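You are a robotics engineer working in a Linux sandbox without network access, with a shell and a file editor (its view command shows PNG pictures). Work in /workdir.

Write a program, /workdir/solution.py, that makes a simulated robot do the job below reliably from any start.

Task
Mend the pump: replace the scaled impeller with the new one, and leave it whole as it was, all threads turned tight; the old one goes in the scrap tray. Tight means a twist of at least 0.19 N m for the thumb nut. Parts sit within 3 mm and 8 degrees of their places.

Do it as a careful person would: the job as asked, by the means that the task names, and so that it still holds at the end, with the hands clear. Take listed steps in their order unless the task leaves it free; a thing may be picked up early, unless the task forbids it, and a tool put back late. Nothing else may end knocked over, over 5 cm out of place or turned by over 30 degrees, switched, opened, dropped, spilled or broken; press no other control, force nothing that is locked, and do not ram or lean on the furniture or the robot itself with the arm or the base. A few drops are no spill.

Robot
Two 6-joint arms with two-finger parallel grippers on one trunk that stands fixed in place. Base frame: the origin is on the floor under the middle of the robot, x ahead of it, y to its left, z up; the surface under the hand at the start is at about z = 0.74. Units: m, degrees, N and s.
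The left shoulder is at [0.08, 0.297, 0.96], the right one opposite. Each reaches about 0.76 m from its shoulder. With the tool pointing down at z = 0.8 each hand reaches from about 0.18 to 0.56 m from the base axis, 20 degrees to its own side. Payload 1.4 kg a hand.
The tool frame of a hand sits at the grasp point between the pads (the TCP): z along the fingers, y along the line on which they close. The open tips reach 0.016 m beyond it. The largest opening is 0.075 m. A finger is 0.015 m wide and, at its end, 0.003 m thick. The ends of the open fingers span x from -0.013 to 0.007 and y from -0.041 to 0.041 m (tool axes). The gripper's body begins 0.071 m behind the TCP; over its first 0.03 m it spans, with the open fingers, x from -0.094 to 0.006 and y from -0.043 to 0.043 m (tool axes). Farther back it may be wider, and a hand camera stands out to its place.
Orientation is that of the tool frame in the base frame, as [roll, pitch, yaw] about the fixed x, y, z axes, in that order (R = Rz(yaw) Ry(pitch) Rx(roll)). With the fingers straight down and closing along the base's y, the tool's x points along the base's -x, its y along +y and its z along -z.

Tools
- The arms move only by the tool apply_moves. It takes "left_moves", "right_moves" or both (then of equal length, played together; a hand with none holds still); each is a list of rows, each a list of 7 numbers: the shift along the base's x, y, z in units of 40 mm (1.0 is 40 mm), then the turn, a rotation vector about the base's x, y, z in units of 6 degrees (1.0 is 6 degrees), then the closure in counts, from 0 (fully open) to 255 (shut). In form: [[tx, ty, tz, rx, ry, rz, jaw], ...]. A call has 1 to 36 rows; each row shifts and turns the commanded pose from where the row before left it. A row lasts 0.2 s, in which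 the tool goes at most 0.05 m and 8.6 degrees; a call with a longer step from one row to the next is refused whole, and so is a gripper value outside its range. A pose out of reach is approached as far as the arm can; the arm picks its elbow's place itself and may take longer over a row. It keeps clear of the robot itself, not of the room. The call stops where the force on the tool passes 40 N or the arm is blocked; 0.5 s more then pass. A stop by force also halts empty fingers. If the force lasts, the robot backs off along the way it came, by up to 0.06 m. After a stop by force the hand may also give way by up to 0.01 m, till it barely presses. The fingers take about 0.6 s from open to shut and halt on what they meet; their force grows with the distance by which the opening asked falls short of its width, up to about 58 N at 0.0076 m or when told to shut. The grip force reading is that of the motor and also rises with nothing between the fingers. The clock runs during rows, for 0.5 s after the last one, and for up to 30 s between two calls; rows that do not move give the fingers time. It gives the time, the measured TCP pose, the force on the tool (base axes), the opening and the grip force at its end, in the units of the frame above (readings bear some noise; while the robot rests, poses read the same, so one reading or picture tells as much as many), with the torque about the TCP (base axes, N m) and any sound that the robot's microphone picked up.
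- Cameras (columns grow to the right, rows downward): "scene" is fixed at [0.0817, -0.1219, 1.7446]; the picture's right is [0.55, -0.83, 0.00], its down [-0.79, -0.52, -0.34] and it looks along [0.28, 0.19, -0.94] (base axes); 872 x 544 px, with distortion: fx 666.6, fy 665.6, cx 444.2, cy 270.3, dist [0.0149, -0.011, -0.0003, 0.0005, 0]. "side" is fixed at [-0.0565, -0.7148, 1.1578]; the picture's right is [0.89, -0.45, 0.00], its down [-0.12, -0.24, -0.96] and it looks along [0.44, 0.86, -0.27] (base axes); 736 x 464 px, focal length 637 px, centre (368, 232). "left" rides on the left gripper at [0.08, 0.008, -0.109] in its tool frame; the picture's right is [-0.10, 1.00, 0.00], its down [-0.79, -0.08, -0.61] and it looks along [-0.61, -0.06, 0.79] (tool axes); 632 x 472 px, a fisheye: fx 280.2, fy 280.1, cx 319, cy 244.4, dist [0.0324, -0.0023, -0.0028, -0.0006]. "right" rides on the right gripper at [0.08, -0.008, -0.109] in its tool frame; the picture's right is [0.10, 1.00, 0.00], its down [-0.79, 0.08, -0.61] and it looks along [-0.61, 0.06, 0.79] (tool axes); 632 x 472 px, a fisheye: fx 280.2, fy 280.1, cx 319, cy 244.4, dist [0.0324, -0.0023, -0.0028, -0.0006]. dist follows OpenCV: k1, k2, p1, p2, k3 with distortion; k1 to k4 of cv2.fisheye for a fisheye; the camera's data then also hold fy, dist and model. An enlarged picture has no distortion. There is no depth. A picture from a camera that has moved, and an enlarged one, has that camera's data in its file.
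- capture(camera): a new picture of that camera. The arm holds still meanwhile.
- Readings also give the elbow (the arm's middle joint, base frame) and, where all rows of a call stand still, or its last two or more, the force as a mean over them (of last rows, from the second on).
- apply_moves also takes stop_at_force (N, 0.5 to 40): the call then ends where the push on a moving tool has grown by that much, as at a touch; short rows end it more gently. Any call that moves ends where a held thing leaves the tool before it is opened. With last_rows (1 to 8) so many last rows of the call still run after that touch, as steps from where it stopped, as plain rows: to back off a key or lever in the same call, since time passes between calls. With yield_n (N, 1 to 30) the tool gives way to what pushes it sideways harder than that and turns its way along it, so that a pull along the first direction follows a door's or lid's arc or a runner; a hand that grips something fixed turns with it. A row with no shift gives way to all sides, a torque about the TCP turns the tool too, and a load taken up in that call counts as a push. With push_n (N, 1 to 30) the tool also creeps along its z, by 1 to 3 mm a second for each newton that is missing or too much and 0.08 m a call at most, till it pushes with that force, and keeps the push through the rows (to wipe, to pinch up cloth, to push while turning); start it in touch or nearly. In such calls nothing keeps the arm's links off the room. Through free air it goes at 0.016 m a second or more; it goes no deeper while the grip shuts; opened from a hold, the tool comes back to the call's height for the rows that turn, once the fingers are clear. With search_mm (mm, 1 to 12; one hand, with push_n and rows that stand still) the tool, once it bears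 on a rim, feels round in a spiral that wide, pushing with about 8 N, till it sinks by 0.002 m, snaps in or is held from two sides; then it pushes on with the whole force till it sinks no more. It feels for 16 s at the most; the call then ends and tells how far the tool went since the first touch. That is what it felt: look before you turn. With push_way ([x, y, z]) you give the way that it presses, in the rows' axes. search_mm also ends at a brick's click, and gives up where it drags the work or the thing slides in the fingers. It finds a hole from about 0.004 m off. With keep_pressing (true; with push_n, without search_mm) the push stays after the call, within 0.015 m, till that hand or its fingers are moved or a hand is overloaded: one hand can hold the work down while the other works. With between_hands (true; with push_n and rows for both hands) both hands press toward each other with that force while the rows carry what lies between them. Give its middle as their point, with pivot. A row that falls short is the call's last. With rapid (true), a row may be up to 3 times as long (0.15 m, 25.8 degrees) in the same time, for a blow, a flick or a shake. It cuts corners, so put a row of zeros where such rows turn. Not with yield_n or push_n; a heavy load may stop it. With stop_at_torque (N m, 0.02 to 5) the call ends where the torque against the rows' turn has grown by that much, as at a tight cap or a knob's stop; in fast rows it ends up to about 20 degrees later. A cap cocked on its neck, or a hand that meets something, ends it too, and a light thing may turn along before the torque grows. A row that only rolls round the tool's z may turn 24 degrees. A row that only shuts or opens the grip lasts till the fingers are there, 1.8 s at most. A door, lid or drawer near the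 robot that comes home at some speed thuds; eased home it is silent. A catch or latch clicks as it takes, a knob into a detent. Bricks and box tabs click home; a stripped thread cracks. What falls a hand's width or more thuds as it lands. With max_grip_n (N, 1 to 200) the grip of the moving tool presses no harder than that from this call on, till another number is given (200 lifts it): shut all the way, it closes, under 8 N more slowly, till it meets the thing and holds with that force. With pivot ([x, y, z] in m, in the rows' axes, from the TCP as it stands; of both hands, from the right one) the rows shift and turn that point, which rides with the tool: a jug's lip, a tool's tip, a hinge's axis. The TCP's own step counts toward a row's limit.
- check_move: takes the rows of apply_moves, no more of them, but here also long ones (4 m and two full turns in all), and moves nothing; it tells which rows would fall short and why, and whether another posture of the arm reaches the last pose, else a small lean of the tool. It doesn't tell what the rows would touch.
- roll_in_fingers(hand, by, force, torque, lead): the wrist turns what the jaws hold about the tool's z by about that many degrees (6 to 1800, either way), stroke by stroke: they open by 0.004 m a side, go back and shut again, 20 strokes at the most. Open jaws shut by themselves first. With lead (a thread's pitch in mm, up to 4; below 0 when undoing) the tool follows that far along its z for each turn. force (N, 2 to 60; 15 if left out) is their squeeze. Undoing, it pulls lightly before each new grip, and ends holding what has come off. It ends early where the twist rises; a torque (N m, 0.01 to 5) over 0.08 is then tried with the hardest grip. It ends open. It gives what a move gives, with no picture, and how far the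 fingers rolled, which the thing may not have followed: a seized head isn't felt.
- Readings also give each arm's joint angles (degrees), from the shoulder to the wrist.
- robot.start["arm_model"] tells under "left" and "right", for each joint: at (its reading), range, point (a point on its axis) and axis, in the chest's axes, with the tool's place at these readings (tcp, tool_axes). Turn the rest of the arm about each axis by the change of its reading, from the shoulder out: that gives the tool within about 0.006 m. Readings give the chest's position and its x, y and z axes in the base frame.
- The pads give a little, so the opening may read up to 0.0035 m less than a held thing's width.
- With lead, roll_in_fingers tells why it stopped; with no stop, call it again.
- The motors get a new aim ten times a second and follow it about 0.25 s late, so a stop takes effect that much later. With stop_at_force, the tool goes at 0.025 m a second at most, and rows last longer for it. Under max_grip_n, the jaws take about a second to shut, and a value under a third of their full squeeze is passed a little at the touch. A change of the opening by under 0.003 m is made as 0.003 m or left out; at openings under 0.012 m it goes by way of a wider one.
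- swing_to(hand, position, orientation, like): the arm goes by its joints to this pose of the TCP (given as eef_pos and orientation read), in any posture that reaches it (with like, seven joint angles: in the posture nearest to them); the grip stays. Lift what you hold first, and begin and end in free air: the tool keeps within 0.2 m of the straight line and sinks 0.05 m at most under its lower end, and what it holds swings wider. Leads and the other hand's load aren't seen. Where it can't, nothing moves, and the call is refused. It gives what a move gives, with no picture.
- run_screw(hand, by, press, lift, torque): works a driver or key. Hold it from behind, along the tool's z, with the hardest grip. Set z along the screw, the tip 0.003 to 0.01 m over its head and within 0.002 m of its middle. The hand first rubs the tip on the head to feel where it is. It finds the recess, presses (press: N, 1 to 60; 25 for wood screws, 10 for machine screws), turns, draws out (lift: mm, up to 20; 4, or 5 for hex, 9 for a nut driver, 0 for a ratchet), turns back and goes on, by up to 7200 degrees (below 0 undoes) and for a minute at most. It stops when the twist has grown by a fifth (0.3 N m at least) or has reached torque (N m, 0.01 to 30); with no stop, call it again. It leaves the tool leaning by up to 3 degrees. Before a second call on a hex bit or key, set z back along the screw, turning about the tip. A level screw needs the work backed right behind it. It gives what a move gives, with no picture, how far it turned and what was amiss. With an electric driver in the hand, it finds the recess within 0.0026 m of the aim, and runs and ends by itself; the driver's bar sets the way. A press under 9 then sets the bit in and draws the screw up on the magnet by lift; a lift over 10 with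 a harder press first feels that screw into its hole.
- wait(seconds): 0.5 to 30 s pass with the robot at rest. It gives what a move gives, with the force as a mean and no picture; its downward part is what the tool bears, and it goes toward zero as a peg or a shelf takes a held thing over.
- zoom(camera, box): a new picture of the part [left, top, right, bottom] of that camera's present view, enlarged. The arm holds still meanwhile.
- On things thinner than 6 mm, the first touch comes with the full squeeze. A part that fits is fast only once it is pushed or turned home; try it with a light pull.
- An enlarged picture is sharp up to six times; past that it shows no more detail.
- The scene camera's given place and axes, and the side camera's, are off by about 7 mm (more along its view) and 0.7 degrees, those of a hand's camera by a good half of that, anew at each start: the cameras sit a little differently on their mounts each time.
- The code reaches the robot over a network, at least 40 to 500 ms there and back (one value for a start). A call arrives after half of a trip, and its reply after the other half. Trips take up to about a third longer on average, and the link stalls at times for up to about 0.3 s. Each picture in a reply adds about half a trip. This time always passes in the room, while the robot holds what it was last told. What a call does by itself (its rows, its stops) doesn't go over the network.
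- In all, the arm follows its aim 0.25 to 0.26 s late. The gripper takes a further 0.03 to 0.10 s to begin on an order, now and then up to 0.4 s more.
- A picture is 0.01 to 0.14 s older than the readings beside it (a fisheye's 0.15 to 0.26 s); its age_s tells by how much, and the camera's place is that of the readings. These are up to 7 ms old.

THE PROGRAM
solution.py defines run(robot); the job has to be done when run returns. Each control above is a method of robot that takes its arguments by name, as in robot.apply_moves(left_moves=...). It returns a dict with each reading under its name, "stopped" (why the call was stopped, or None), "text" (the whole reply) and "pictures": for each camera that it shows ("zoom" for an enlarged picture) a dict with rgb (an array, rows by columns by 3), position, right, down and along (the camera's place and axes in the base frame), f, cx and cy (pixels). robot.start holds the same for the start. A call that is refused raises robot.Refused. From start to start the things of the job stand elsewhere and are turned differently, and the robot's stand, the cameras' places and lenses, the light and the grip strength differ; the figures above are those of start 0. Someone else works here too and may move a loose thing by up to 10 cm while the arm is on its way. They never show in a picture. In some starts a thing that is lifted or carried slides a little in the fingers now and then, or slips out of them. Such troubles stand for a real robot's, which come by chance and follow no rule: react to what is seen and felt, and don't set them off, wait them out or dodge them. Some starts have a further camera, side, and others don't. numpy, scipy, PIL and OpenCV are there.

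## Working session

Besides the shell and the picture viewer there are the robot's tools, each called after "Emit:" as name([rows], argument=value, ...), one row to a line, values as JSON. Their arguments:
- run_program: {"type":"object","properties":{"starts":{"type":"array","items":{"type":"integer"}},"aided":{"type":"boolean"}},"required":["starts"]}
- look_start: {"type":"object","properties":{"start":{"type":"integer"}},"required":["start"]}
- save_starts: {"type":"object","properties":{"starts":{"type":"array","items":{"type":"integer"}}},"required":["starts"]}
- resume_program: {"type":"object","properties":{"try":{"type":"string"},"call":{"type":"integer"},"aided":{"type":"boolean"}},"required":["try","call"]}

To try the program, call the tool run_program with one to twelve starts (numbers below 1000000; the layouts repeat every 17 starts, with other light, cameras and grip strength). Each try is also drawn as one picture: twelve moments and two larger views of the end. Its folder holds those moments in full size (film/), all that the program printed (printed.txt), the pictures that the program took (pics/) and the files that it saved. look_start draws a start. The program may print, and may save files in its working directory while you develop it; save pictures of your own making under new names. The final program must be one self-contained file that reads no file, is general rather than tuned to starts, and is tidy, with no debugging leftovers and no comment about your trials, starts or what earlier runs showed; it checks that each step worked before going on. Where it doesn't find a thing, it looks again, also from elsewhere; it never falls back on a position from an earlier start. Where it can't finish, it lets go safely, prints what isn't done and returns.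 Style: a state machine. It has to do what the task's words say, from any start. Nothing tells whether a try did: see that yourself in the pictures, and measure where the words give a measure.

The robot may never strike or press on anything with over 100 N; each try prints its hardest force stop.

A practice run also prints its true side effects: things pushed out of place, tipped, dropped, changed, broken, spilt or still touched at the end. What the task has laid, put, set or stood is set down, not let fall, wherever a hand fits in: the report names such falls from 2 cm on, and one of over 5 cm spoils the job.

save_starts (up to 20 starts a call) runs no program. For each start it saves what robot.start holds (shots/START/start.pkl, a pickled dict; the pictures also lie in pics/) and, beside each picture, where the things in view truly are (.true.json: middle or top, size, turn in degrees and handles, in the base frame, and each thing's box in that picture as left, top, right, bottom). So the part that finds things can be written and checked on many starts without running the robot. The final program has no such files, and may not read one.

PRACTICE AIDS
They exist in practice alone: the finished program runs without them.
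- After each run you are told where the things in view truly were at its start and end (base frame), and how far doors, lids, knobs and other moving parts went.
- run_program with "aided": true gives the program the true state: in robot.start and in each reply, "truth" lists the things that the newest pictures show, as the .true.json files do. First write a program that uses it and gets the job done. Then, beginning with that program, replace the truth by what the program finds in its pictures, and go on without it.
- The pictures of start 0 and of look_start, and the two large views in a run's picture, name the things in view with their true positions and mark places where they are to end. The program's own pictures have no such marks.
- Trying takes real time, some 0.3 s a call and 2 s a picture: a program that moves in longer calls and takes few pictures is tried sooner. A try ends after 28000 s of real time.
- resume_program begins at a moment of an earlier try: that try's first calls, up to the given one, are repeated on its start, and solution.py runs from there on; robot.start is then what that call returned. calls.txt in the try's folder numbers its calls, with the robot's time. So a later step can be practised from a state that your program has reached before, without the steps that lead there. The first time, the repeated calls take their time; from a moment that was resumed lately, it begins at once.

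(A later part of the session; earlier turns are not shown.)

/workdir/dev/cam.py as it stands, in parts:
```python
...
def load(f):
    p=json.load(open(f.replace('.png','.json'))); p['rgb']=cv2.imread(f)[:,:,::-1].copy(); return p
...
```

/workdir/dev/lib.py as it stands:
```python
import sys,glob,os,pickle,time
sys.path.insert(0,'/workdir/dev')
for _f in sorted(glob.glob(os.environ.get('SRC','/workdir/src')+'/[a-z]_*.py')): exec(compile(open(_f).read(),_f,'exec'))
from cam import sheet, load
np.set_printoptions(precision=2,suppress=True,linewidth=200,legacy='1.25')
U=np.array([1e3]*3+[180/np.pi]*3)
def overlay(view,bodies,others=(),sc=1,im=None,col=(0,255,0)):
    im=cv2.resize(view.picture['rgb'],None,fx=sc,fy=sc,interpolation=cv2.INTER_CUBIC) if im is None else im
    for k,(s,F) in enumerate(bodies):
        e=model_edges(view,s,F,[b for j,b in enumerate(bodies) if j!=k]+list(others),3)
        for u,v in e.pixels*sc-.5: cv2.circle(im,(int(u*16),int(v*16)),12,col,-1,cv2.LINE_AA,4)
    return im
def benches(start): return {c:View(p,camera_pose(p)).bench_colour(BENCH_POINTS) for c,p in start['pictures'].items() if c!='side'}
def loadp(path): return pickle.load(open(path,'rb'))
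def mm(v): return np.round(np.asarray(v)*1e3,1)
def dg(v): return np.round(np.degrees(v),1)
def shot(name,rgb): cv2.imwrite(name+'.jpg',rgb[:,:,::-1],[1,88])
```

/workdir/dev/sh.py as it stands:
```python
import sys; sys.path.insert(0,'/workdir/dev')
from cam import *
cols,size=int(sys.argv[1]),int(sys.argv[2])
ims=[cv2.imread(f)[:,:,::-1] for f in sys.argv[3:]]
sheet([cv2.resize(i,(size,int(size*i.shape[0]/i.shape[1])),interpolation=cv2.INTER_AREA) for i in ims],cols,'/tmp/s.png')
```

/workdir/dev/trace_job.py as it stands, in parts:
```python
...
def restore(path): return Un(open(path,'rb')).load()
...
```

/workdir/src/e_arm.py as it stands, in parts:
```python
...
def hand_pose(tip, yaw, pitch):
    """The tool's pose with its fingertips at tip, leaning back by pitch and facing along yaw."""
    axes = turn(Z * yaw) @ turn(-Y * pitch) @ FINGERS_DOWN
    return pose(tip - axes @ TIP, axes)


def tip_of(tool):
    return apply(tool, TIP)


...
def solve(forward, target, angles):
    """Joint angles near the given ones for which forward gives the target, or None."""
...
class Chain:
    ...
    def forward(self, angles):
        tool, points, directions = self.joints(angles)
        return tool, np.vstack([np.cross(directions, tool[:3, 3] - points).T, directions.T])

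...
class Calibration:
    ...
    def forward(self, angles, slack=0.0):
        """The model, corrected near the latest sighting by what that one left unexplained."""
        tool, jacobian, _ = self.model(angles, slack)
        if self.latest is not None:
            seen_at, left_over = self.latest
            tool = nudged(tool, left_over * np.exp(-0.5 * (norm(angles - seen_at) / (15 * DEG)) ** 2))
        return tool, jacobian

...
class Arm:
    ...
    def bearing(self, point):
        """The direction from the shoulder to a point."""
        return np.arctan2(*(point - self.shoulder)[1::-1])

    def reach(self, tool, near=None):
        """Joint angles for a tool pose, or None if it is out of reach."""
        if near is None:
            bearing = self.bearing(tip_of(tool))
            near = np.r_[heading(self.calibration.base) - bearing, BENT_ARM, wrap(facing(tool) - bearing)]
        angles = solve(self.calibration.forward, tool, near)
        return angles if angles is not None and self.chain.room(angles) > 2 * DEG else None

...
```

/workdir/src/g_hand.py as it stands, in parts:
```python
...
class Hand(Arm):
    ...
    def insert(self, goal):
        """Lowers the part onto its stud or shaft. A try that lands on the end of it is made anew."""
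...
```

Emit:
run_program(starts=[1,3,0,7], aided=true)

```text
start 1: the program ran to its end; ended at 1046 s after 695 calls; force stops 0; side effects: none; picture: runs/023_start1/film.png
truly, at the start (base frame, m): new impeller middle [0.522, -0.301, 0.752], turned -95.0 degrees; pump housing middle [0.446, -0.105, 0.851], turned -90.0 degrees; thumb nut middle [0.46, -0.051, 0.864], turned -90.0 degrees; thumb nut middle [0.46, -0.159, 0.864], turned -90.0 degrees; scaled impeller middle [0.46, -0.105, 0.839], turned -90.0 degrees; pump scrap top [0.491, 0.042, 0.744], turned -110.0 degrees; bearing ring middle [0.495, 0.2, 0.746], turned 90.0 degrees; red plug middle [0.239, -0.424, 0.748], turned 0.0 degrees; blue plug middle [0.327, -0.434, 0.748], turned 0.0 degrees; short spray arm middle [0.56, 0.277, 0.753], turned -1.0 degrees; yellow plug middle [0.195, -0.454, 0.748], turned 0.0 degrees; strainer basket middle [0.575, 0.192, 0.767], turned -65.0 degrees; green plug middle [0.371, -0.449, 0.748], turned 0.0 degrees; white plug middle [0.283, -0.469, 0.748], turned 0.0 degrees; scrap tray middle [0.491, 0.042, 0.752], turned -110.0 degrees; filter cylinder middle [0.665, 0.195, 0.774], turned -90.0 degrees
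truly, at the end (base frame, m): new impeller middle [0.46, -0.105, 0.839], turned -90.0 degrees; pump housing middle [0.446, -0.104, 0.851], turned -90.0 degrees; thumb nut middle [0.46, -0.051, 0.864], turned 52.0 degrees; thumb nut middle [0.612, -0.203, 0.75], turned -102.0 degrees; scaled impeller middle [0.495, 0.044, 0.756], turned -125.0 degrees; pump scrap top [0.491, 0.042, 0.744], turned -110.0 degrees; white plug middle [0.283, -0.469, 0.748], turned 0.0 degrees; yellow plug middle [0.195, -0.454, 0.748], turned 0.0 degrees; red plug middle [0.239, -0.424, 0.748], turned 0.0 degrees; blue plug middle [0.327, -0.434, 0.748], turned 0.0 degrees; green plug middle [0.371, -0.449, 0.748], turned 0.0 degrees; flat filter screen middle [0.585, 0.66, 0.751], turned -78.0 degrees; short spray arm middle [0.56, 0.277, 0.753], turned -1.0 degrees
SCRAP_OLD: stopped in row 2 (right hand): the arm was blocked; the commanded pose is now the measured one
SCRAP_OLD: stopped in row 2 (right hand): the arm was blocked; the commanded pose is now the measured one
SCRAP_OLD: stopped in row 2 (right hand): the arm was blocked; the commanded pose is now the measured one
SCRAP_OLD: stopped in row 2 (right hand): the arm was blocked; the commanded pose is now the measured one
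SCRAP_OLD: stopped in row 2 (right hand): the arm was blocked; the commanded pose is now the measured one
SCRAP_OLD: stopped in row 2 (right hand): the arm was blocked; the commanded pose is now the measured one
SCRAP_OLD: stopped in row 2 (right hand): the arm was blocked; the commanded pose is now the measured one
SCRAP_OLD: stopped in row 2 (right hand): the arm was blocked; the commanded pose is now the measured one
SCRAP_OLD: stopped in row 2 (right hand): the arm was blocked; the commanded pose is now the measured one
SCRAP_OLD: stopped in row 2 (right hand): the arm was blocked; the commanded pose is now the measured one
SCRAP_OLD: stopped in row 2 (right hand): the arm was blocked; the commanded pose is now the measured one
SCRAP_OLD: stopped in row 2 (right hand): the arm was blocked; the commanded pose is now the measured one
SCRAP_OLD: stopped in row 2 (right hand): the arm was blocked; the commanded pose is now the measured one
SCRAP_OLD: stopped in row 2 (right hand): the arm was blocked; the commanded pose is now the measured one
SCRAP_OLD: stopped in row 2 (right hand): the arm was blocked; the commanded pose is now the measured one
SCRAP_OLD: stopped in row 2 (right hand): the arm was blocked; the commanded pose is now the measured one
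START_NUT: the thumb nut does not go on
RECOVER: the thumb nut is not where it was
TIGHTEN_NUT: stopped in row 9 (right hand): the held thing left the tool; the commanded pose is now the measured one
TIGHTEN_NUT: stopped in row 9 (right hand): the held thing left the tool; the commanded pose is now the measured one
TIGHTEN_NUT: stopped in row 8 (right hand): the held thing left the tool; the commanded pose is now the measured one
TIGHTEN_NUT: stopped in row 8 (right hand): the held thing left the tool; the commanded pose is now the measured one
Not done: the thumb nuts are not both tight.

start 3: the program ran to its end; ended at 835 s after 442 calls; force stops 0; side effects: none; picture: runs/023_start3/film.png
truly, at the start (base frame, m): new impeller middle [0.36, -0.129, 0.752], turned -86.0 degrees; pump housing middle [0.446, -0.055, 0.851], turned -90.0 degrees; thumb nut middle [0.46, -0.001, 0.864], turned -90.0 degrees; thumb nut middle [0.46, -0.109, 0.864], turned -90.0 degrees; scaled impeller middle [0.46, -0.055, 0.839], turned -90.0 degrees; pump scrap top [0.46, 0.113, 0.744], turned -92.0 degrees; scrap tray middle [0.46, 0.113, 0.752], turned -92.0 degrees; red plug middle [0.239, -0.374, 0.748], turned 0.0 degrees; blue plug middle [0.327, -0.384, 0.748], turned 0.0 degrees; green plug middle [0.371, -0.399, 0.748], turned 0.0 degrees; white plug middle [0.283, -0.419, 0.748], turned 0.0 degrees; yellow plug middle [0.195, -0.404, 0.748], turned 0.0 degrees; bearing ring middle [0.495, 0.25, 0.746], turned 90.0 degrees; strainer basket middle [0.575, 0.242, 0.767], turned -65.0 degrees
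truly, at the end (base frame, m): new impeller middle [0.46, -0.055, 0.839], turned -91.0 degrees; pump housing middle [0.446, -0.055, 0.851], turned -89.0 degrees; thumb nut middle [0.589, 0.006, 0.748], turned -141.0 degrees; thumb nut middle [0.34, -0.215, 0.748], turned -129.0 degrees; scaled impeller middle [0.466, 0.11, 0.756], turned -61.0 degrees; pump scrap top [0.46, 0.113, 0.744], turned -92.0 degrees; white plug middle [0.283, -0.419, 0.748], turned 0.0 degrees; yellow plug middle [0.195, -0.404, 0.748], turned 0.0 degrees; red plug middle [0.239, -0.374, 0.748], turned 0.0 degrees; blue plug middle [0.327, -0.384, 0.748], turned 0.0 degrees; green plug middle [0.371, -0.399, 0.748], turned 0.0 degrees; bearing ring middle [0.495, 0.25, 0.746], turned 90.0 degrees; short spray arm middle [0.56, 0.327, 0.753], turned -1.0 degrees
SCRAP_OLD: stopped in row 2 (left hand): the arm was blocked; the commanded pose is now the measured one
SCRAP_OLD: stopped in row 2 (left hand): the arm was blocked; the commanded pose is now the measured one
SCRAP_OLD: stopped in row 2 (left hand): the arm was blocked; the commanded pose is now the measured one
SCRAP_OLD: stopped in row 2 (left hand): the arm was blocked; the commanded pose is now the measured one
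SCRAP_OLD: stopped in row 2 (left hand): the arm was blocked; the commanded pose is now the measured one
SCRAP_OLD: stopped in row 2 (left hand): the arm was blocked; the commanded pose is now the measured one
SCRAP_OLD: stopped in row 2 (left hand): the arm was blocked; the commanded pose is now the measured one
START_NUT: the thumb nut does not go on
RECOVER: the thumb nut is not where it was
START_NUT: the thumb nut is not where it was
START_NUT: the thumb nut is not where it was
START_NUT: the thumb nut is not where it was
START_NUT: the thumb nut is not where it was
START_NUT: the thumb nut is not where it was
START_NUT: the thumb nut is not where it was
START_NUT: the thumb nut is not where it was
START_NUT: the thumb nut is not where it was
START_NUT: the thumb nut is not where it was
START_NUT: the thumb nut is not where it was
Not done: the thumb nuts are not both tight.

start 0: the program ran to its end; ended at 225 s after 114 calls; force stops 28, the hardest at 40 N; side effects: pump housing is still touched; picture: runs/023_start0/film.png
truly, at the start (base frame, m): new impeller middle [0.281, -0.008, 0.752], turned 148.0 degrees; pump housing middle [0.446, 0.095, 0.851], turned -90.0 degrees; thumb nut middle [0.46, 0.149, 0.864], turned -90.0 degrees; thumb nut middle [0.46, 0.041, 0.864], turned -90.0 degrees; scaled impeller middle [0.46, 0.095, 0.839], turned -90.0 degrees; pump scrap top [0.46, 0.263, 0.744], turned -92.0 degrees; green plug middle [0.371, -0.249, 0.748], turned 0.0 degrees; blue plug middle [0.327, -0.234, 0.748], turned 0.0 degrees; white plug middle [0.283, -0.269, 0.748], turned 0.0 degrees; red plug middle [0.239, -0.224, 0.748], turned 0.0 degrees; yellow plug middle [0.195, -0.254, 0.748], turned 0.0 degrees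; scrap tray middle [0.46, 0.263, 0.752], turned -92.0 degrees; bearing ring middle [0.495, 0.4, 0.746], turned 90.0 degrees; wiring chart middle [0.744, -0.45, 0.873], turned -90.0 degrees; strainer basket middle [0.575, 0.392, 0.767], turned -65.0 degrees; leaflet middle [0.672, 0.006, 0.873], turned -92.0 degrees
truly, at the end (base frame, m): new impeller middle [0.281, -0.008, 0.752], turned 148.0 degrees; pump housing middle [0.446, 0.095, 0.852], turned -90.0 degrees; thumb nut middle [0.34, 0.207, 0.748], turned -128.0 degrees; thumb nut middle [0.46, 0.041, 0.864], turned -88.0 degrees; pump scrap top [0.46, 0.263, 0.744], turned -92.0 degrees; scrap tray middle [0.46, 0.263, 0.752], turned -92.0 degrees; leaflet middle [0.672, 0.006, 0.873], turned -92.0 degrees; white plug middle [0.283, -0.269, 0.748], turned 0.0 degrees; yellow plug middle [0.195, -0.254, 0.748], turned 0.0 degrees; bearing ring middle [0.495, 0.4, 0.746], turned 90.0 degrees; strainer basket middle [0.575, 0.392, 0.767], turned -65.0 degrees; red plug middle [0.239, -0.224, 0.748], turned 0.0 degrees; blue plug middle [0.327, -0.234, 0.748], turned 0.0 degrees; green plug middle [0.371, -0.249, 0.748], turned 0.0 degrees; filter cylinder middle [0.665, 0.395, 0.774], turned -90.0 degrees; short spray arm middle [0.56, 0.477, 0.753], turned -1.0 degrees
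); the commanded pose is now the measured one
LIFT_HOUSING: stopped in row 6 (left hand): the force on the tool passed its limit at 40 N (the readings are from after the stop); the commanded pose is now the measured one
LIFT_HOUSING: stopped in row 5 (left hand): the force on the tool passed its limit at 40 N (the readings are from after the stop); the commanded pose is now the measured one
LIFT_HOUSING: stopped in row 6 (left hand): the force on the tool passed its limit at 40 N (the readings are from after the stop); the commanded pose is now the measured one
LIFT_HOUSING: stopped in row 6 (left hand): the force on the tool passed its limit at 40 N (the readings are from after the stop); the commanded pose is now the measured one
LIFT_HOUSING: stopped in row 5 (left hand): the force on the tool passed its limit at 40 N (the readings are from after the stop); the commanded pose is now the measured one
LIFT_HOUSING: stopped in row 5 (left hand): the force on the tool passed its limit at 40 N (the readings are from after the stop); the commanded pose is now the measured one
LIFT_HOUSING: stopped in row 6 (left hand): the force on the tool passed its limit at 40 N (the readings are from after the stop); the commanded pose is now the measured one
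LIFT_HOUSING: stopped in row 6 (left hand): the force on the tool passed its limit at 40 N (the readings are from after the stop); the commanded pose is now the measured one
LIFT_HOUSING: stopped in row 6 (left hand): the force on the tool passed its limit at 40 N (the readings are from after the stop); the commanded pose is now the measured one
LIFT_HOUSING: stopped in row 6 (left hand): the force on the tool passed its limit at 40 N (the readings are from after the stop); the commanded pose is now the measured one
LIFT_HOUSING: stopped in row 6 (left hand): the force on the tool passed its limit at 40 N (the readings are from after the stop); the commanded pose is now the measured one
LIFT_HOUSING: stopped in row 6 (left hand): the force on the tool passed its limit at 40 N (the readings are from after the stop); the commanded pose is now the measured one
LIFT_HOUSING: stopped in row 6 (left hand): the force on the tool passed its limit at 40 N (the readings are from after the stop); the commanded pose is now the measured one
Not done: the scaled impeller is not in the scrap tray.
Not done: the new impeller is not on its shaft.
Not done: the housing is not in its place.
Not done: the thumb nuts are not both tight.

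start 7: the program ran to its end; ended at 965 s after 519 calls; force stops 0; side effects: none; picture: runs/023_start7/film.png
truly, at the start (base frame, m): new impeller middle [0.396, -0.261, 0.752], turned -33.0 degrees; pump housing middle [0.446, -0.055, 0.851], turned -90.0 degrees; thumb nut middle [0.46, -0.001, 0.864], turned -90.0 degrees; thumb nut middle [0.46, -0.109, 0.864], turned -90.0 degrees; scaled impeller middle [0.46, -0.055, 0.839], turned -90.0 degrees; pump scrap top [0.491, 0.087, 0.744], turned 98.0 degrees; scrap tray middle [0.491, 0.087, 0.752], turned 98.0 degrees; red plug middle [0.239, -0.374, 0.748], turned 0.0 degrees; blue plug middle [0.327, -0.384, 0.748], turned 0.0 degrees; green plug middle [0.371, -0.399, 0.748], turned 0.0 degrees; white plug middle [0.283, -0.419, 0.748], turned 0.0 degrees; yellow plug middle [0.195, -0.404, 0.748], turned 0.0 degrees; bearing ring middle [0.495, 0.25, 0.746], turned 90.0 degrees; strainer basket middle [0.575, 0.242, 0.767], turned -65.0 degrees; leaflet middle [0.698, -0.112, 0.873], turned -100.0 degrees
truly, at the end (base frame, m): new impeller middle [0.46, -0.055, 0.839], turned -1.0 degrees; pump housing middle [0.446, -0.054, 0.851], turned -90.0 degrees; thumb nut middle [0.46, -0.001, 0.864], turned 23.0 degrees; thumb nut middle [0.541, -0.048, 0.748], turned -155.0 degrees; scaled impeller middle [0.494, 0.082, 0.756], turned -82.0 degrees; pump scrap top [0.491, 0.087, 0.744], turned 98.0 degrees; white plug middle [0.283, -0.419, 0.748], turned 0.0 degrees; yellow plug middle [0.195, -0.404, 0.748], turned 0.0 degrees; red plug middle [0.239, -0.374, 0.748], turned 0.0 degrees; blue plug middle [0.327, -0.384, 0.748], turned 0.0 degrees; green plug middle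 [0.371, -0.399, 0.748], turned 0.0 degrees; bearing ring middle [0.495, 0.25, 0.746], turned 90.0 degrees; short spray arm middle [0.56, 0.327, 0.753], turned -1.0 degrees
LIFT_HOUSING: the housing is not where it was
SCRAP_OLD: the scrap tray is not where it was
START_NUT: the thumb nut does not go on
TIGHTEN_NUT: stopped in row 9 (right hand): the held thing left the tool; the commanded pose is now the measured one
TIGHTEN_NUT: stopped in row 9 (right hand): the held thing left the tool; the commanded pose is now the measured one
START_NUT: the thumb nut does not go on
TIGHTEN_NUT: stopped in row 9 (right hand): the held thing left the tool; the commanded pose is now the measured one
TIGHTEN_NUT: stopped in row 9 (right hand): the held thing left the tool; the commanded pose is now the measured one
TIGHTEN_NUT: stopped in row 8 (right hand): the held thing left the tool; the commanded pose is now the measured one
TIGHTEN_NUT: stopped in row 10 (right hand): the held thing left the tool; the commanded pose is now the measured one
TIGHTEN_NUT: stopped in row 9 (right hand): the held thing left the tool; the commanded pose is now the measured one
TIGHTEN_NUT: stopped in row 9 (right hand): the held thing left the tool; the commanded pose is now the measured one
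TIGHTEN_NUT: stopped in row 10 (right hand): the held thing left the tool; the commanded pose is now the measured one
TIGHTEN_NUT: the thumb nut is not where it was
START_NUT: there is no way to take the thumb nut
START_NUT: there is no way to take the thumb nut
START_NUT: there is no way to take the thumb nut
START_NUT: there is no way to take the thumb nut
START_NUT: there is no way to take the thumb nut
START_NUT: there is no way to take the thumb nut
START_NUT: there is no way to take the thumb nut
Not done: the thumb nuts are not both tight.
```

```bash
cd /workdir; sed -i 's/lib.print=lambda \*a:(log(.PRINT.,\*a),print(\*a))/lib.print=lambda *a:log("PRINT",*a)/' dev/trace_job.py; cut -c1-190 runs/023_start0/dev.txt | head -56
```

```text
c0 t0 STEP 0 FIND_PUMP cpu 0
c4 t5   pump score 0.88 n 759 [461.8  83.9 740. ] lean 0.0 yaw 0.4
c4 t5 STEP 1 FIND_PARTS cpu 4
c6 t5   find scrap tray scene score 0.96 n 95 [  0.6 168.7  -2.3] lean 0.9 yaw -2.2  TRUE [  0. 168.   0.] tilt 0 yaw -2.0 cpu 2.3
c7 t5   find new impeller scene score 0.93 n 230 [-179.2 -103.4   -0.7] lean 0.0 yaw 58.0  TRUE [-179. -103.    0.] tilt 0 yaw 238.0 cpu 3.4
c7 t5 STEP 2 CALIBRATE cpu 10
c12 t24   fingers 0.97 [ 1.2  1.1 -1.3]
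c14 t26   sight l True score 0.80 n 493 [-2.8  1.7 -2.9  0.7  5.7  3.8]
c16 t30   sight l True score 0.88 n 439 [ 0.5 -0.2 -1.4  0.2  0.1  0. ]
c18 t34   sight l True score 0.96 n 398 [-0.4 -1.3  0.   0.2  0.2 -0. ]
c24 t48   fingers 0.98 [ 4.1 -2.  -6.9]
c26 t51   sight r False score 0.59 n 517 [0. 0. 0. 0. 0. 0.]
c28 t55   sight r True score 0.79 n 562 [  5.2 -16.9   1.9  -3.3  -1.3   1.7]
c30 t58   sight r True score 0.94 n 443 [-0.2  0.2 -0.8 -0.4  0.2 -0. ]
c32 t60   sight r False score 0.26 n 458 [0. 0. 0. 0. 0. 0.]
c32 t60 STEP 3 UNSCREW_NUT cpu 15
c32 t60   strokes left [  15.  -107.4   62.6] cpu 0.3
c35 t68   sight l True score 0.90 n 449 [ 0.5 -1.1  1.2  0.  -0.   0.2]
c36 t68   spot thumb nut  score 0.91 n 126 [ -0.3  54.2 117. ] lean 0.9 yaw -0.0  TRUE [  0.  54. 116.] tilt 0 yaw 0.0
c39 t76   stroke l z 117.4 grip 200 tz -0.12 drift [ 0.5 -0.1  0.2] tip [  0.2  55.7 122.8] yaw 62.4 p 15.0 w 24.2 F [-7.  4. -1.]
c41 t82   stroke l z 117.9 grip 200 tz -0.07 drift [ 1.4 -0.5  1. ] tip [  0.1  55.9 122.5] yaw 62.9 p 15.0 w 24.5 F [-7.  5. -1.]
c43 t88   stroke l z 118.4 grip 200 tz -0.17 drift [ 0.8 -0.8  0.7] tip [ -0.2  54.6 124.7] yaw 62.6 p 14.9 w 24.7 F [-5.  5.  0.]
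c45 t94   stroke l z 118.8 grip 200 tz -0.12 drift [ 0.8 -0.3  0.5] tip [  0.3  56.  124.6] yaw 62.6 p 15.2 w 24.2 F [-4.  3.  1.]
c47 t99   stroke l z 119.3 grip 200 tz -0.13 drift [0.6 0.1 0.4] tip [  0.4  56.2 124.7] yaw 62.6 p 15.2 w 24.5 F [-9.  6.  0.]
c48 t99   spot thumb nut  score 0.90 n 86 [ -0.8  54.2 117.8] lean 0.7 yaw 0.0  TRUE [  0.  54. 118.] tilt 0 yaw 131.0
c50 t106   stroke l z 118.2 grip 200 tz -0.09 drift [0.9 0.2 0.1] tip [  0.9  56.5 124.2] yaw 62.7 p 15.3 w 24.7 F [-10.   6.   0.]
c52 t112   stroke l z 118.7 grip 200 tz -0.12 drift [ 1.1  0.  -0. ] tip [ -0.3  54.7 124.4] yaw 62.7 p 14.6 w 24.5 F [-7.  6.  1.]
c54 t118   stroke l z 119.2 grip 200 tz -0.12 drift [0.5 0.  0.4] tip [  0.3  55.5 123.9] yaw 62.7 p 15.0 w 24.5 F [-7.  5. -1.]
c56 t125   stroke l z 119.7 grip 200 tz -0.11 drift [0.8 0.1 0.5] tip [  0.8  56.7 124.9] yaw 63.0 p 15.3 w 24.7 F [-9.  6. -0.]
c58 t131   stroke l z 120.1 grip 200 tz -0.13 drift [1.  0.  0.5] tip [  0.3  55.8 125.8] yaw 62.7 p 15.0 w 24.2 F [-3.  3. -1.]
c59 t131   spot thumb nut  score 0.93 n 83 [ -0.9  53.9 120.5] lean 0.7 yaw 0.0  TRUE [  0.  54. 121.] tilt 0 yaw 261.0
c61 t137   stroke l z 121.0 grip 200 tz -0.12 drift [ 1.5 -0.4  0.5] tip [  0.6  56.2 126.7] yaw 62.7 p 15.2 w 24.5 F [-6.  5.  0.]
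c64 t145   stroke l z 121.4 grip 200 tz -0.13 drift [ 1.2 -0.3 -0.3] tip [  0.5  55.8 127.8] yaw 62.5 p 15.1 w 24.7 F [-2.  3. -1.]
c67 t152   stroke l z 121.9 grip 200 tz -0.1 drift [ 1.3 -0.1  0.7] tip [  0.8  56.9 126.1] yaw 63.1 p 15.3 w 24.2 F [-6.  4.  0.]
c70 t158   hold  score 0.92 n 84 [-121.8  115.    45.7] lean 0.4 yaw -89.3 rel [1.5 0.  8.7]  TRUE [-121.  112.   43.] tilt 0 yaw -37.0
c71 t158   bare True [-120.  115.]
c74 t162   let_go [-122.   115.7    1.5] lean 0.4 yaw -89.9 tip [-118.1  114.1    3.2] yaw -26.5 p 15.7 w 38.2 F [-2.  1.  7.]
c76 t163   spot thumb nut  score 0.94 n 124 [-120.8  114.8    2.1] lean 0.9 yaw -90.1  TRUE [-120.  112.    0.] tilt 0 yaw -38.0
c76 t163 STEP 4 UNSCREW_NUT cpu 17
c76 t163   strokes left [  25.  -119.3   50.7] cpu 0.4
c78 t167   sight l False score 0.31 n 495 [0. 0. 0. 0. 0. 0.]
c79 t167   spot thumb nut  score 0.94 n 128 [ -4.1 -55.2 116.7] lean 0.3 yaw -4.9  TRUE [  0. -54. 116.] tilt 0 yaw 0.0
c79 t167 PRINT UNSCREW_NUT: the thumb nut is not on its stud
c79 t167 STEP 5 RECOVER cpu 19
c80 t170 STEP 6 LIFT_HOUSING cpu 19
c82 t171   sight l True score 0.90 n 527 [ 0.1 -0.2  0.6 -0.  -0.  -0. ]
c83 t171   spot housing  score 0.91 n 314 [-0.1 -0.  80.2] lean 0.0 yaw -0.0  TRUE [-14.   0.  80.] tilt 0 yaw 0.0
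c86 t176   pick l housing True tip [  2.4  -0.4 119.8] yaw -29.5 p 14.9 w 28.8 F [-1.  1.  2.] plan [  2.   -1.2 121.3]
c87 t178    !! stopped in row 6 (left hand): the force on the tool passed its limit at 40 N (the readings are from after the stop); the commanded pose is now the measured one None
c87 t178 PRINT LIFT_HOUSING: stopped in row 6 (left hand): the force on the tool passed its limit at 40 N (the readings are from after the stop); the commanded pose is now the measured one
c87 t178 STEP 7 RECOVER cpu 20
c87 t178 STEP 8 LIFT_HOUSING cpu 20
c88 t180    !! stopped in row 5 (left hand): the force on the tool passed its limit at 40 N (the readings are from after the stop); the commanded pose is now the measured one None
c88 t180 PRINT LIFT_HOUSING: stopped in row 5 (left hand): the force on the tool passed its limit at 40 N (the readings are from after the stop); the commanded pose is now the measured one
c88 t180 STEP 9 RECOVER cpu 20
c88 t180 STEP 10 LIFT_HOUSING cpu 20
```

```bash
cd /workdir; ls runs/023_start0/ov | head -30 | tr '\n' ' '; grep -h "sight" runs/023_start*/dev.txt | awk '{print $7}' | sort | uniq -c | tr '\n' ' '; python dev/sh.py 3 600 runs/023_start0/ov/00{26,28,32,78}_sight.jpg runs/023_start0/ov/0079_spot.jpg runs/023_start0/ov/0082_sight.jpg
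```

```text
0004_pump.jpg 0006_find.jpg 0007_find.jpg 0014_sight.jpg 0016_sight.jpg 0018_sight.jpg 0026_sight.jpg 0028_sight.jpg 0030_sight.jpg 0032_sight.jpg 0035_sight.jpg 0036_spot.jpg 0048_spot.jpg 0059_spot.jpg 0070_hold.jpg 0076_spot.jpg 0078_sight.jpg 0079_spot.jpg 0082_sight.jpg 0083_spot.jpg       1 0.26       1 0.28       1 0.29       1 0.31       2 0.32       1 0.34       2 0.35       2 0.36       1 0.39       1 0.40       1 0.41       1 0.43       1 0.47       1 0.55       1 0.56       1 0.58       2 0.59       1 0.62       1 0.71       1 0.73       3 0.75       5 0.76       7 0.77       4 0.78       9 0.79       9 0.80      10 0.81       9 0.82       8 0.83       4 0.84       7 0.85      11 0.86       9 0.87      12 0.88       5 0.89       6 0.90       6 0.91       6 0.92       4 0.93       5 0.94       2 0.95       1 0.96       1 0.97 
```

View /tmp/s.png

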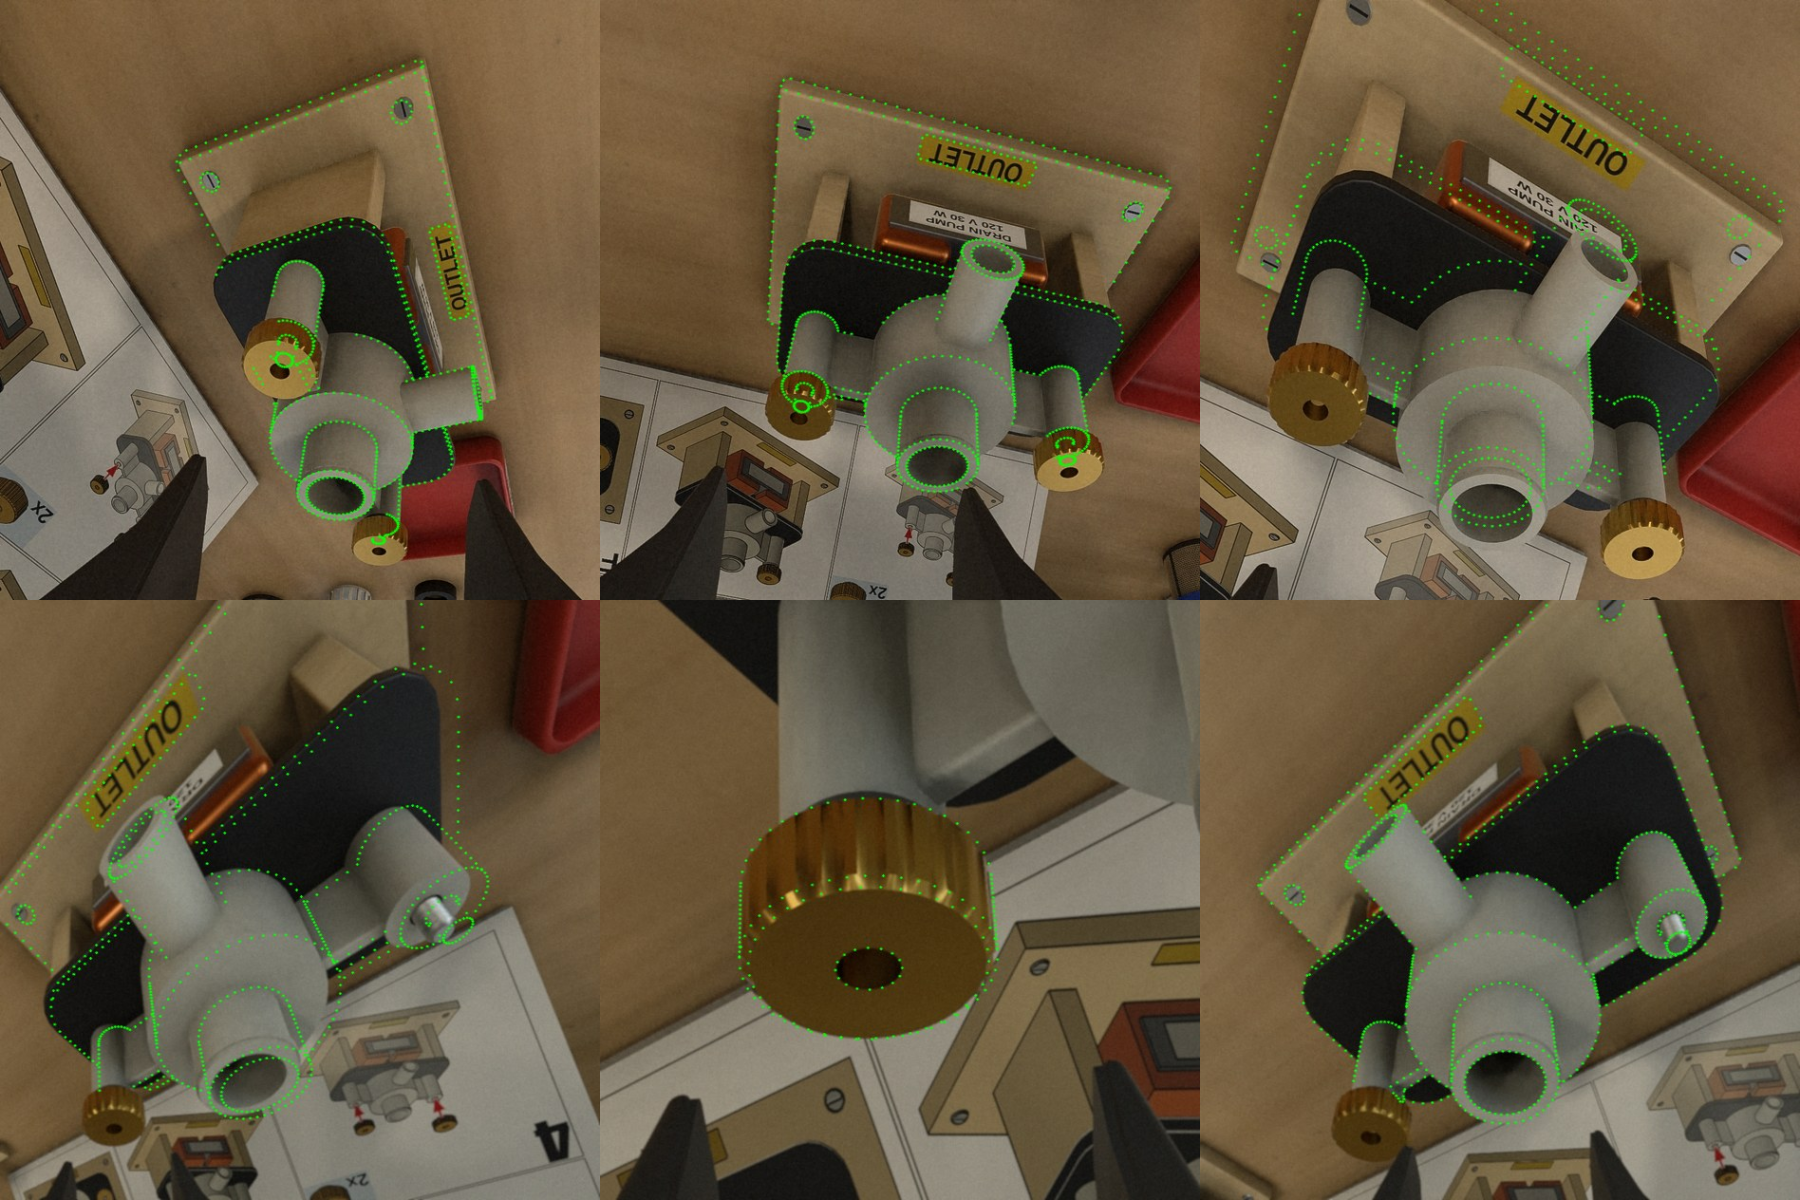

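```bash
cd /workdir; grep -v "stroke [lr]" runs/023_start1/dev.txt | sed 's/the commanded pose is now the measured one//; s/  */ /g' | cut -c1-170 | sed -n '28,62p'; echo ...; grep -v "stroke [lr]" runs/023_start1/dev.txt | sed 's/the commanded pose is now the measured one//; s/  */ /g' | cut -c1-170 | grep -n "FIT_NEW"
```

```text
c86 t206 spot thumb nut score 0.89 n 84 [ -0.9 -54.6 118. ] lean 0.7 yaw 0.0 TRUE [ 0. -54. 118.] tilt 0 yaw 129.0
c97 t242 spot thumb nut score 0.87 n 84 [ -0.6 -54.9 119.9] lean 0.7 yaw 0.0 TRUE [ 0. -54. 121.] tilt 0 yaw 258.0
c107 t270 hold score 0.93 n 84 [-121.5 -114.2 45.1] lean 0.5 yaw -89.8 rel [-0.9 -0. 10.5] TRUE [-122. -112. 44.] tilt 1 yaw -44.0
c108 t270 bare True [-120. -115.]
c111 t275 let_go [-121.5 -115.9 0.3] lean 0.3 yaw -90.2 tip [-121.2 -115.5 5.7] yaw 15.2 p 15.2 w 37.8 F [-1. -0. 1.]
c113 t276 spot thumb nut score 0.91 n 126 [-121.3 -115.8 1.7] lean 0.9 yaw -90.3 TRUE [-122. -113. 0.] tilt 0 yaw -44.0
c113 t276 STEP 5 LIFT_HOUSING cpu 19
c115 t280 sight r True score 0.93 n 605 [ 0.9 0.3 0.5 0.1 -0.1 -0.1]
c116 t280 spot housing score 0.94 n 362 [-0.1 -0.1 80. ] lean 0.0 yaw -0.0 TRUE [-14. 0. 80.] tilt 0 yaw 0.0
c119 t285 pick r housing True tip [ 1.3 0.2 120.6] yaw 29.8 p 14.7 w 29.0 F [-1. -1. 2.] plan [ 2. 1.2 121.3]
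c121 t288 hold score 0.98 n 362 [-179.8 2.8 44.4] lean 0.3 yaw 14.9 rel [-0.8 0. 6.8] TRUE [-192. 0. 44.] tilt 0 yaw 15.0
c122 t288 bare True [-180. 0.]
c125 t293 let_go [-178.9 0.5 0.2] lean 0.2 yaw 14.6 tip [-178.1 1.8 41.5] yaw 44.5 p 14.1 w 44.1 F [-1. 0. 1.]
c127 t294 spot housing score 0.94 n 398 [-179. 1.1 0.9] lean 0.2 yaw 14.7 TRUE [-191. -2. 0.] tilt 0 yaw 15.0
c127 t294 STEP 6 SCRAP_OLD cpu 20
c129 t299 sight r True score 0.81 n 393 [ 0.3 -0.5 0. 0. -0.1 -0.1]
c130 t299 spot scaled impeller score 0.87 n 196 [ 0.1 -0. 87.3] lean 0.1 yaw 0.1 TRUE [ 0. 0. 87.] tilt 0 yaw 0.0
c135 t306 pick r scaled impeller True tip [ 0.4 1.5 101.4] yaw 45.1 p 29.8 w 16.0 F [ 1. -1. 1.] plan [ 1.2 1.2 104. ]
c142 t315 !! stopped in row 2 (right hand): the arm was blocked; None
c142 t315 PRINT SCRAP_OLD: stopped in row 2 (right hand): the arm was blocked; 
c142 t315 STEP 7 RECOVER cpu 23
c143 t316 let_go [ 0.9 -0.8 91.6] lean 0.4 yaw -0.2 tip [ 1.8 0.2 105.4] yaw 44.9 p 30.1 w 29.8 F [ 0. 0. -0.]
c145 t317 sight r True score 0.81 n 392 [-0.4 0.4 -0.8 0.1 -0. 0.1]
c146 t317 spot scaled impeller score 0.87 n 197 [ 0.2 0.2 90.4] lean 0.4 yaw 0.0 TRUE [ 0. 0. 90.] tilt 0 yaw 0.0
c146 t317 STEP 8 SCRAP_OLD cpu 25
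c148 t323 sight r False score 0.32 n 391 [0. 0. 0. 0. 0. 0.]
c149 t323 spot scaled impeller score 0.86 n 199 [-1. 2.5 89.5] lean 0.3 yaw 0.3 TRUE [ 0. 0. 90.] tilt 0 yaw 0.0
c154 t330 pick r scaled impeller True tip [ 1.9 3.5 108.2] yaw 45.5 p 30.3 w 16.0 F [ 1. -1. 2.] plan [ 1.4 1.3 107.4]
c160 t337 !! stopped in row 2 (right hand): the arm was blocked; None
c160 t337 PRINT SCRAP_OLD: stopped in row 2 (right hand): the arm was blocked; 
c160 t337 STEP 9 RECOVER cpu 29
c161 t338 let_go [ 0.5 0.4 90.5] lean 0.3 yaw 0.2 tip [ 2.7 2.7 109.2] yaw 45.4 p 30.4 w 29.8 F [ 2. 1. -1.]
c163 t339 sight r True score 0.83 n 386 [ 0.2 0. -0. -0. -0. -0. ]
c164 t339 spot scaled impeller score 0.86 n 198 [ 0.2 0.2 90.6] lean 0.3 yaw 0.1 TRUE [ 0. 0. 90.] tilt 0 yaw 0.0
c164 t339 STEP 10 SCRAP_OLD cpu 30
...
211:c410 t658 STEP 39 FIT_NEW cpu 108
```

```bash
cd /workdir; cat > dev/calls.py <<'E'
"""calls.py run first last : one line per call, with tip height etc."""
import sys,pickle,numpy as np
np.set_printoptions(precision=1,suppress=True,linewidth=200,legacy='1.25')
L=pickle.load(open(f'/workdir/runs/{sys.argv[1]}/calls.pkl','rb'))
for c,n,kw,r in L:
    if int(sys.argv[2])<=c<=int(sys.argv[3]) and n not in('zoom','capture'):
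        h='left' if 'left_moves' in kw or kw.get('hand')=='left' else 'right'; m=np.array(kw.get(h+'_moves',[[0]*7]))
        print(c,h[0],len(m),'d',m[:,:3].sum(0)*40,m[:,3:6].sum(0)*6,'j',int(m[-1,6]),{k:v for k,v in kw.items() if 'moves' not in k} or '','->',np.array(r[h+'_eef_pos'])*1e3,'F',np.array(r[h+'_force']),'T',r[h+'_wrist_torque'][2],'w',r[h+'_width'],(r.get('stopped') or '')[:60],r.get('heard') or '')
E
python dev/calls.py 023_start1 135 143 | sed 's/  */ /g'; python dev/calls.py 023_start1 395 410| sed 's/  */ /g';  grep -h "pulled" runs/023_start*/dev.txt | sed 's/  */ /g'
```

```text
135 r 1 d [0. 0. 0.] [0. 0. 0.] j 255 {'max_grip_n': 200} -> [ 455.6 -103.5 857.3] F [ 1.1 -0.8 0.6] T -0.02 w 0.016 
136 r 3 d [35.1 12.9 52. ] [ 4.6 -10. 0.2] j 255 -> [ 457.6 -104.4 860. ] F [ 2.8 0.2 -9.1] T 0.0 w 0.016 
137 r 2 d [ 8.2 4.4 14.9] [ 1.4 -2.7 0.2] j 255 -> [ 457.8 -104.2 860.7] F [ -1.1 0. -11.3] T -0.03 w 0.016 
138 r 2 d [ 7.6 4.2 15.5] [ 1.4 -2.7 0.2] j 255 -> [ 458.4 -104.8 861.1] F [ -0.8 -0.1 -15.7] T -0.01 w 0.016 
139 r 2 d [ 7.1 3.9 16. ] [ 1.4 -2.7 0.2] j 255 -> [ 459. -104.4 862.3] F [ 7.5 3.1 -16.5] T -0.06 w 0.016 
140 r 2 d [ 6.5 3.7 16.5] [ 1.4 -2.7 0.2] j 255 -> [ 459.3 -104.3 862.6] F [ -1.9 -0.9 -20.1] T 0.02 w 0.016 
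141 r 2 d [ 5.9 3.4 17. ] [ 1.4 -2.7 0.2] j 255 -> [ 460.2 -104.6 864.5] F [ -6. -2.1 -22.8] T -0.11 w 0.016 
142 r 2 d [ 5.2 3.1 17.4] [ 1.4 -2.7 0.2] j 255 -> [ 456.9 -105.2 861.6] F [ 0.3 0.4 -5.2] T -0.01 w 0.016 stopped in row 2 (right hand): the arm was blocked; the comm 
143 r 1 d [ 0. -0. -0.] [-0. 0. 0.] j 153 -> [ 457. -105.2 861.3] F [ 0.5 0.5 -0.4] T -0.03 w 0.0298 
395 r 1 d [ -0.5 -0.2 -12.6] [ 0.1 -0.2 0. ] j 153 -> [ 456.4 -104.1 867.5] F [5.9 1.7 1.1] T 0.13 w 0.0298 
396 r 1 d [0. 0. 0.] [ 0. -0. -0.] j 255 {'max_grip_n': 200} -> [ 455.5 -104.1 866.7] F [-2. -0.3 0.8] T 0.04 w 0.016 
397 r 3 d [34. 15.8 52.2] [ 5.4 -9.7 0.8] j 255 -> [ 456.7 -104.3 869. ] F [ -5.4 -1. -11.5] T -0.06 w 0.016 
398 r 2 d [ 8.2 4.5 14.8] [ 1.4 -2.7 0.2] j 255 -> [ 457.5 -104.7 869.6] F [ -1.9 -0.5 -12.7] T -0.03 w 0.016 
399 r 2 d [ 7.7 4.2 15.3] [ 1.4 -2.7 0.2] j 255 -> [ 458.1 -104.5 870.3] F [ -1.9 -0.8 -14.6] T -0.02 w 0.016 
400 r 2 d [ 7.1 4. 15.9] [ 1.4 -2.7 0.2] j 255 -> [ 458.2 -104.5 870.8] F [ -4.2 -1.9 -17.7] T -0.01 w 0.016 
401 r 2 d [ 6.5 3.7 16.4] [ 1.4 -2.7 0.2] j 255 -> [ 458.4 -103.9 871.8] F [ -1.4 -0.7 -20. ] T 0.04 w 0.016 
402 r 2 d [ 5.9 3.4 16.9] [ 1.4 -2.7 0.2] j 255 -> [517.7 -73.5 985.8] F [-1. 0.1 0.6] T -0.06 w 0.016 
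403 r 13 d [ -42.1 113.5 -182.4] [ -7.5 27.9 -35.6] j 255 -> [482.7 47.1 819. ] F [3.8 3.8 1.7] T -0.01 w 0.016 
406 r 2 d [ 0.8 1.4 -36.3] [ 0.1 -0.5 -0.6] j 255 -> [484.2 50. 784.3] F [3.9 3.5 1.7] T 0.05 w 0.016 
407 r 3 d [ -0.3 -0.3 -11.8] [ 0. -0. -0.] j 255 -> [485.9 51.2 777. ] F [5.1 4.5 0.7] T 0.13 w 0.016 
408 r 1 d [0. 0. 0.] [-0. -0. 0.] j 153 -> [486. 50.5 775.7] F [0.3 0.9 1.9] T 0.07 w 0.0298 
409 r 2 d [ 6.5 4.2 65. ] [ 0.9 -2. 1. ] j 153 -> [485.2 48.7 815.1] F [-2.3 -2.6 -2.5] T 0.02 w 0.0298 
c402 t647 pulled [ 72. 37.8 217.5] lean 22.4 yaw -0.6 tip [ 67.4 35.4 231.2] yaw 44.9 p 52.3 w 16.0 F [-1. 0. 1.]
c250 t483 pulled [ 35.3 -29.5 166.5] lean 12.4 yaw 0.9 tip [ 32.4 -27. 181.1] yaw -44.8 p 36.8 w 15.8 F [ 5. -5. 0.]
c153 t376 pulled [ 44.7 -39. 192.4] lean 18.1 yaw 1.3 tip [ 41.7 -36.2 204.7] yaw -44.5 p 42.5 w 16.0 F [ 4. -4. 1.]
```

```bash
cd /workdir; cat > /tmp/a.py <<'E'
import sys; sys.path.insert(0,'/workdir/dev')
from trace_job import *
job=restore(glob.glob('/workdir/runs/023_start1/ck/06_*')[0]); w=job.world; h=job.hands[1]
print('bearing',dg(h.bearing(np.zeros(3))))
for yaw,p in ((45,30),(45,20),(45,10),(45,5),(45,0),(20,10),(-45,20),(-45,10),(135,10)):
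    T=hand_pose(Z*.104,yaw*DEG,p*DEG); q=h.reach(T)
    if q is None: print(yaw,p,None); continue
    tool,J=h.calibration.forward(q); J=np.vstack([J[:3]+np.cross(J[3:].T,tip_of(tool)-tool[:3,3]).T,J[3:]])
    C=J@np.diag(1/STIFFNESS)@J.T; K=np.linalg.inv(C)
    a=C[:,2]*25; d=25/K[2,2]; W=K[:,2]*d
    f=np.linalg.solve(C[:3,:3],Z); f*=25/f[2]; b=C[:,:3]@f
    print(yaw,p,'elbow',dg(q[2]),'| pure',np.round(a*U),'| cart',mm(d),W,'| notorque',f,np.round(b*U))
E
python /tmp/a.py | sed 's/  */ /g'; grep -h "pick. . scaled\|pick . scaled" runs/023_start[37]/dev.txt | head -3
```

```text
bearing 26.9
45 30 elbow 104.9 | pure [ 90. 49. 104. 12. -22. 1.] | cart 38.5 [13.31 4.48 25. -3.31 6.12 0.85] | notorque [-11.14 -7.23 25. ] [-0. 0. 50. 2. -2. -1.]
45 20 elbow 90.9 | pure [ 65. 35. 85. 9. -17. 0.] | cart 40.6 [24.88 10.78 25. -4.21 8.45 0.64] | notorque [-7.77 -4.56 25. ] [-0. -0. 58. 2. -2. -1.]
45 10 elbow 74.7 | pure [ 37. 17. 74. 5. -11. -0.] | cart 38.3 [39.52 19.49 25. -5.68 11.46 0.11] | notorque [-4.51 -2.06 25. ] [-0. -0. 66. 1. -3. -0.]
45 5 elbow 65.3 | pure [23. 8. 73. 3. -8. -0.] | cart 34.3 [49.21 25.41 25. -6.75 13.42 -0.31] | notorque [-2.89 -0.83 25. ] [-0. 0. 70. 1. -3. -0.]
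45 0 elbow 54.3 | pure [ 9. -2. 74. 1. -5. -0.] | cart 26.9 [61.63 33.06 25. -8.16 15.87 -0.87] | notorque [-1.22 0.42 25. ] [ 0. 0. 73. 1. -4. -0.]
20 10 elbow 74.8 | pure [ 36. 19. 74. 6. -11. 0.] | cart 38.4 [39.27 19.7 25. -5.72 11.39 -0.02] | notorque [-4.4 -2.32 25. ] [ 0. 0. 66. 1. -3. 0.]
-45 20 elbow 79.6 | pure [ 48. 16. 77. 4. -14. -0.] | cart 39.6 [32.05 21.9 25. -5.71 10.22 -2.31] | notorque [-6.08 -1.38 25. ] [ 0. 0. 65. 0. -3. 2.]
-45 10 elbow 74.4 | pure [ 34. 22. 75. 7. -10. 0.] | cart 37.9 [39.56 20.51 25. -6. 11.45 -0.28] | notorque [-3.97 -2.85 25. ] [ 0. 0. 67. 2. -3. 1.]
135 10 None
c134 t325   pick l scaled impeller True tip [  1.1  -2.5 103.7] yaw -44.7 p 24.7 w 15.8 F [ 2. -1.  3.] plan [  1.   -1.  103.8]
c151 t348   pick l scaled impeller True tip [  1.   -1.5 107.7] yaw -44.7 p 25.3 w 15.2 F [-6.  4.  1.] plan [  0.6  -0.8 105.5]
c168 t370   pick l scaled impeller True tip [ -0.5  -0.7 106.8] yaw -45.0 p 25.0 w 15.8 F [-4.  4.  1.] plan [  0.8  -0.7 107.6]
```

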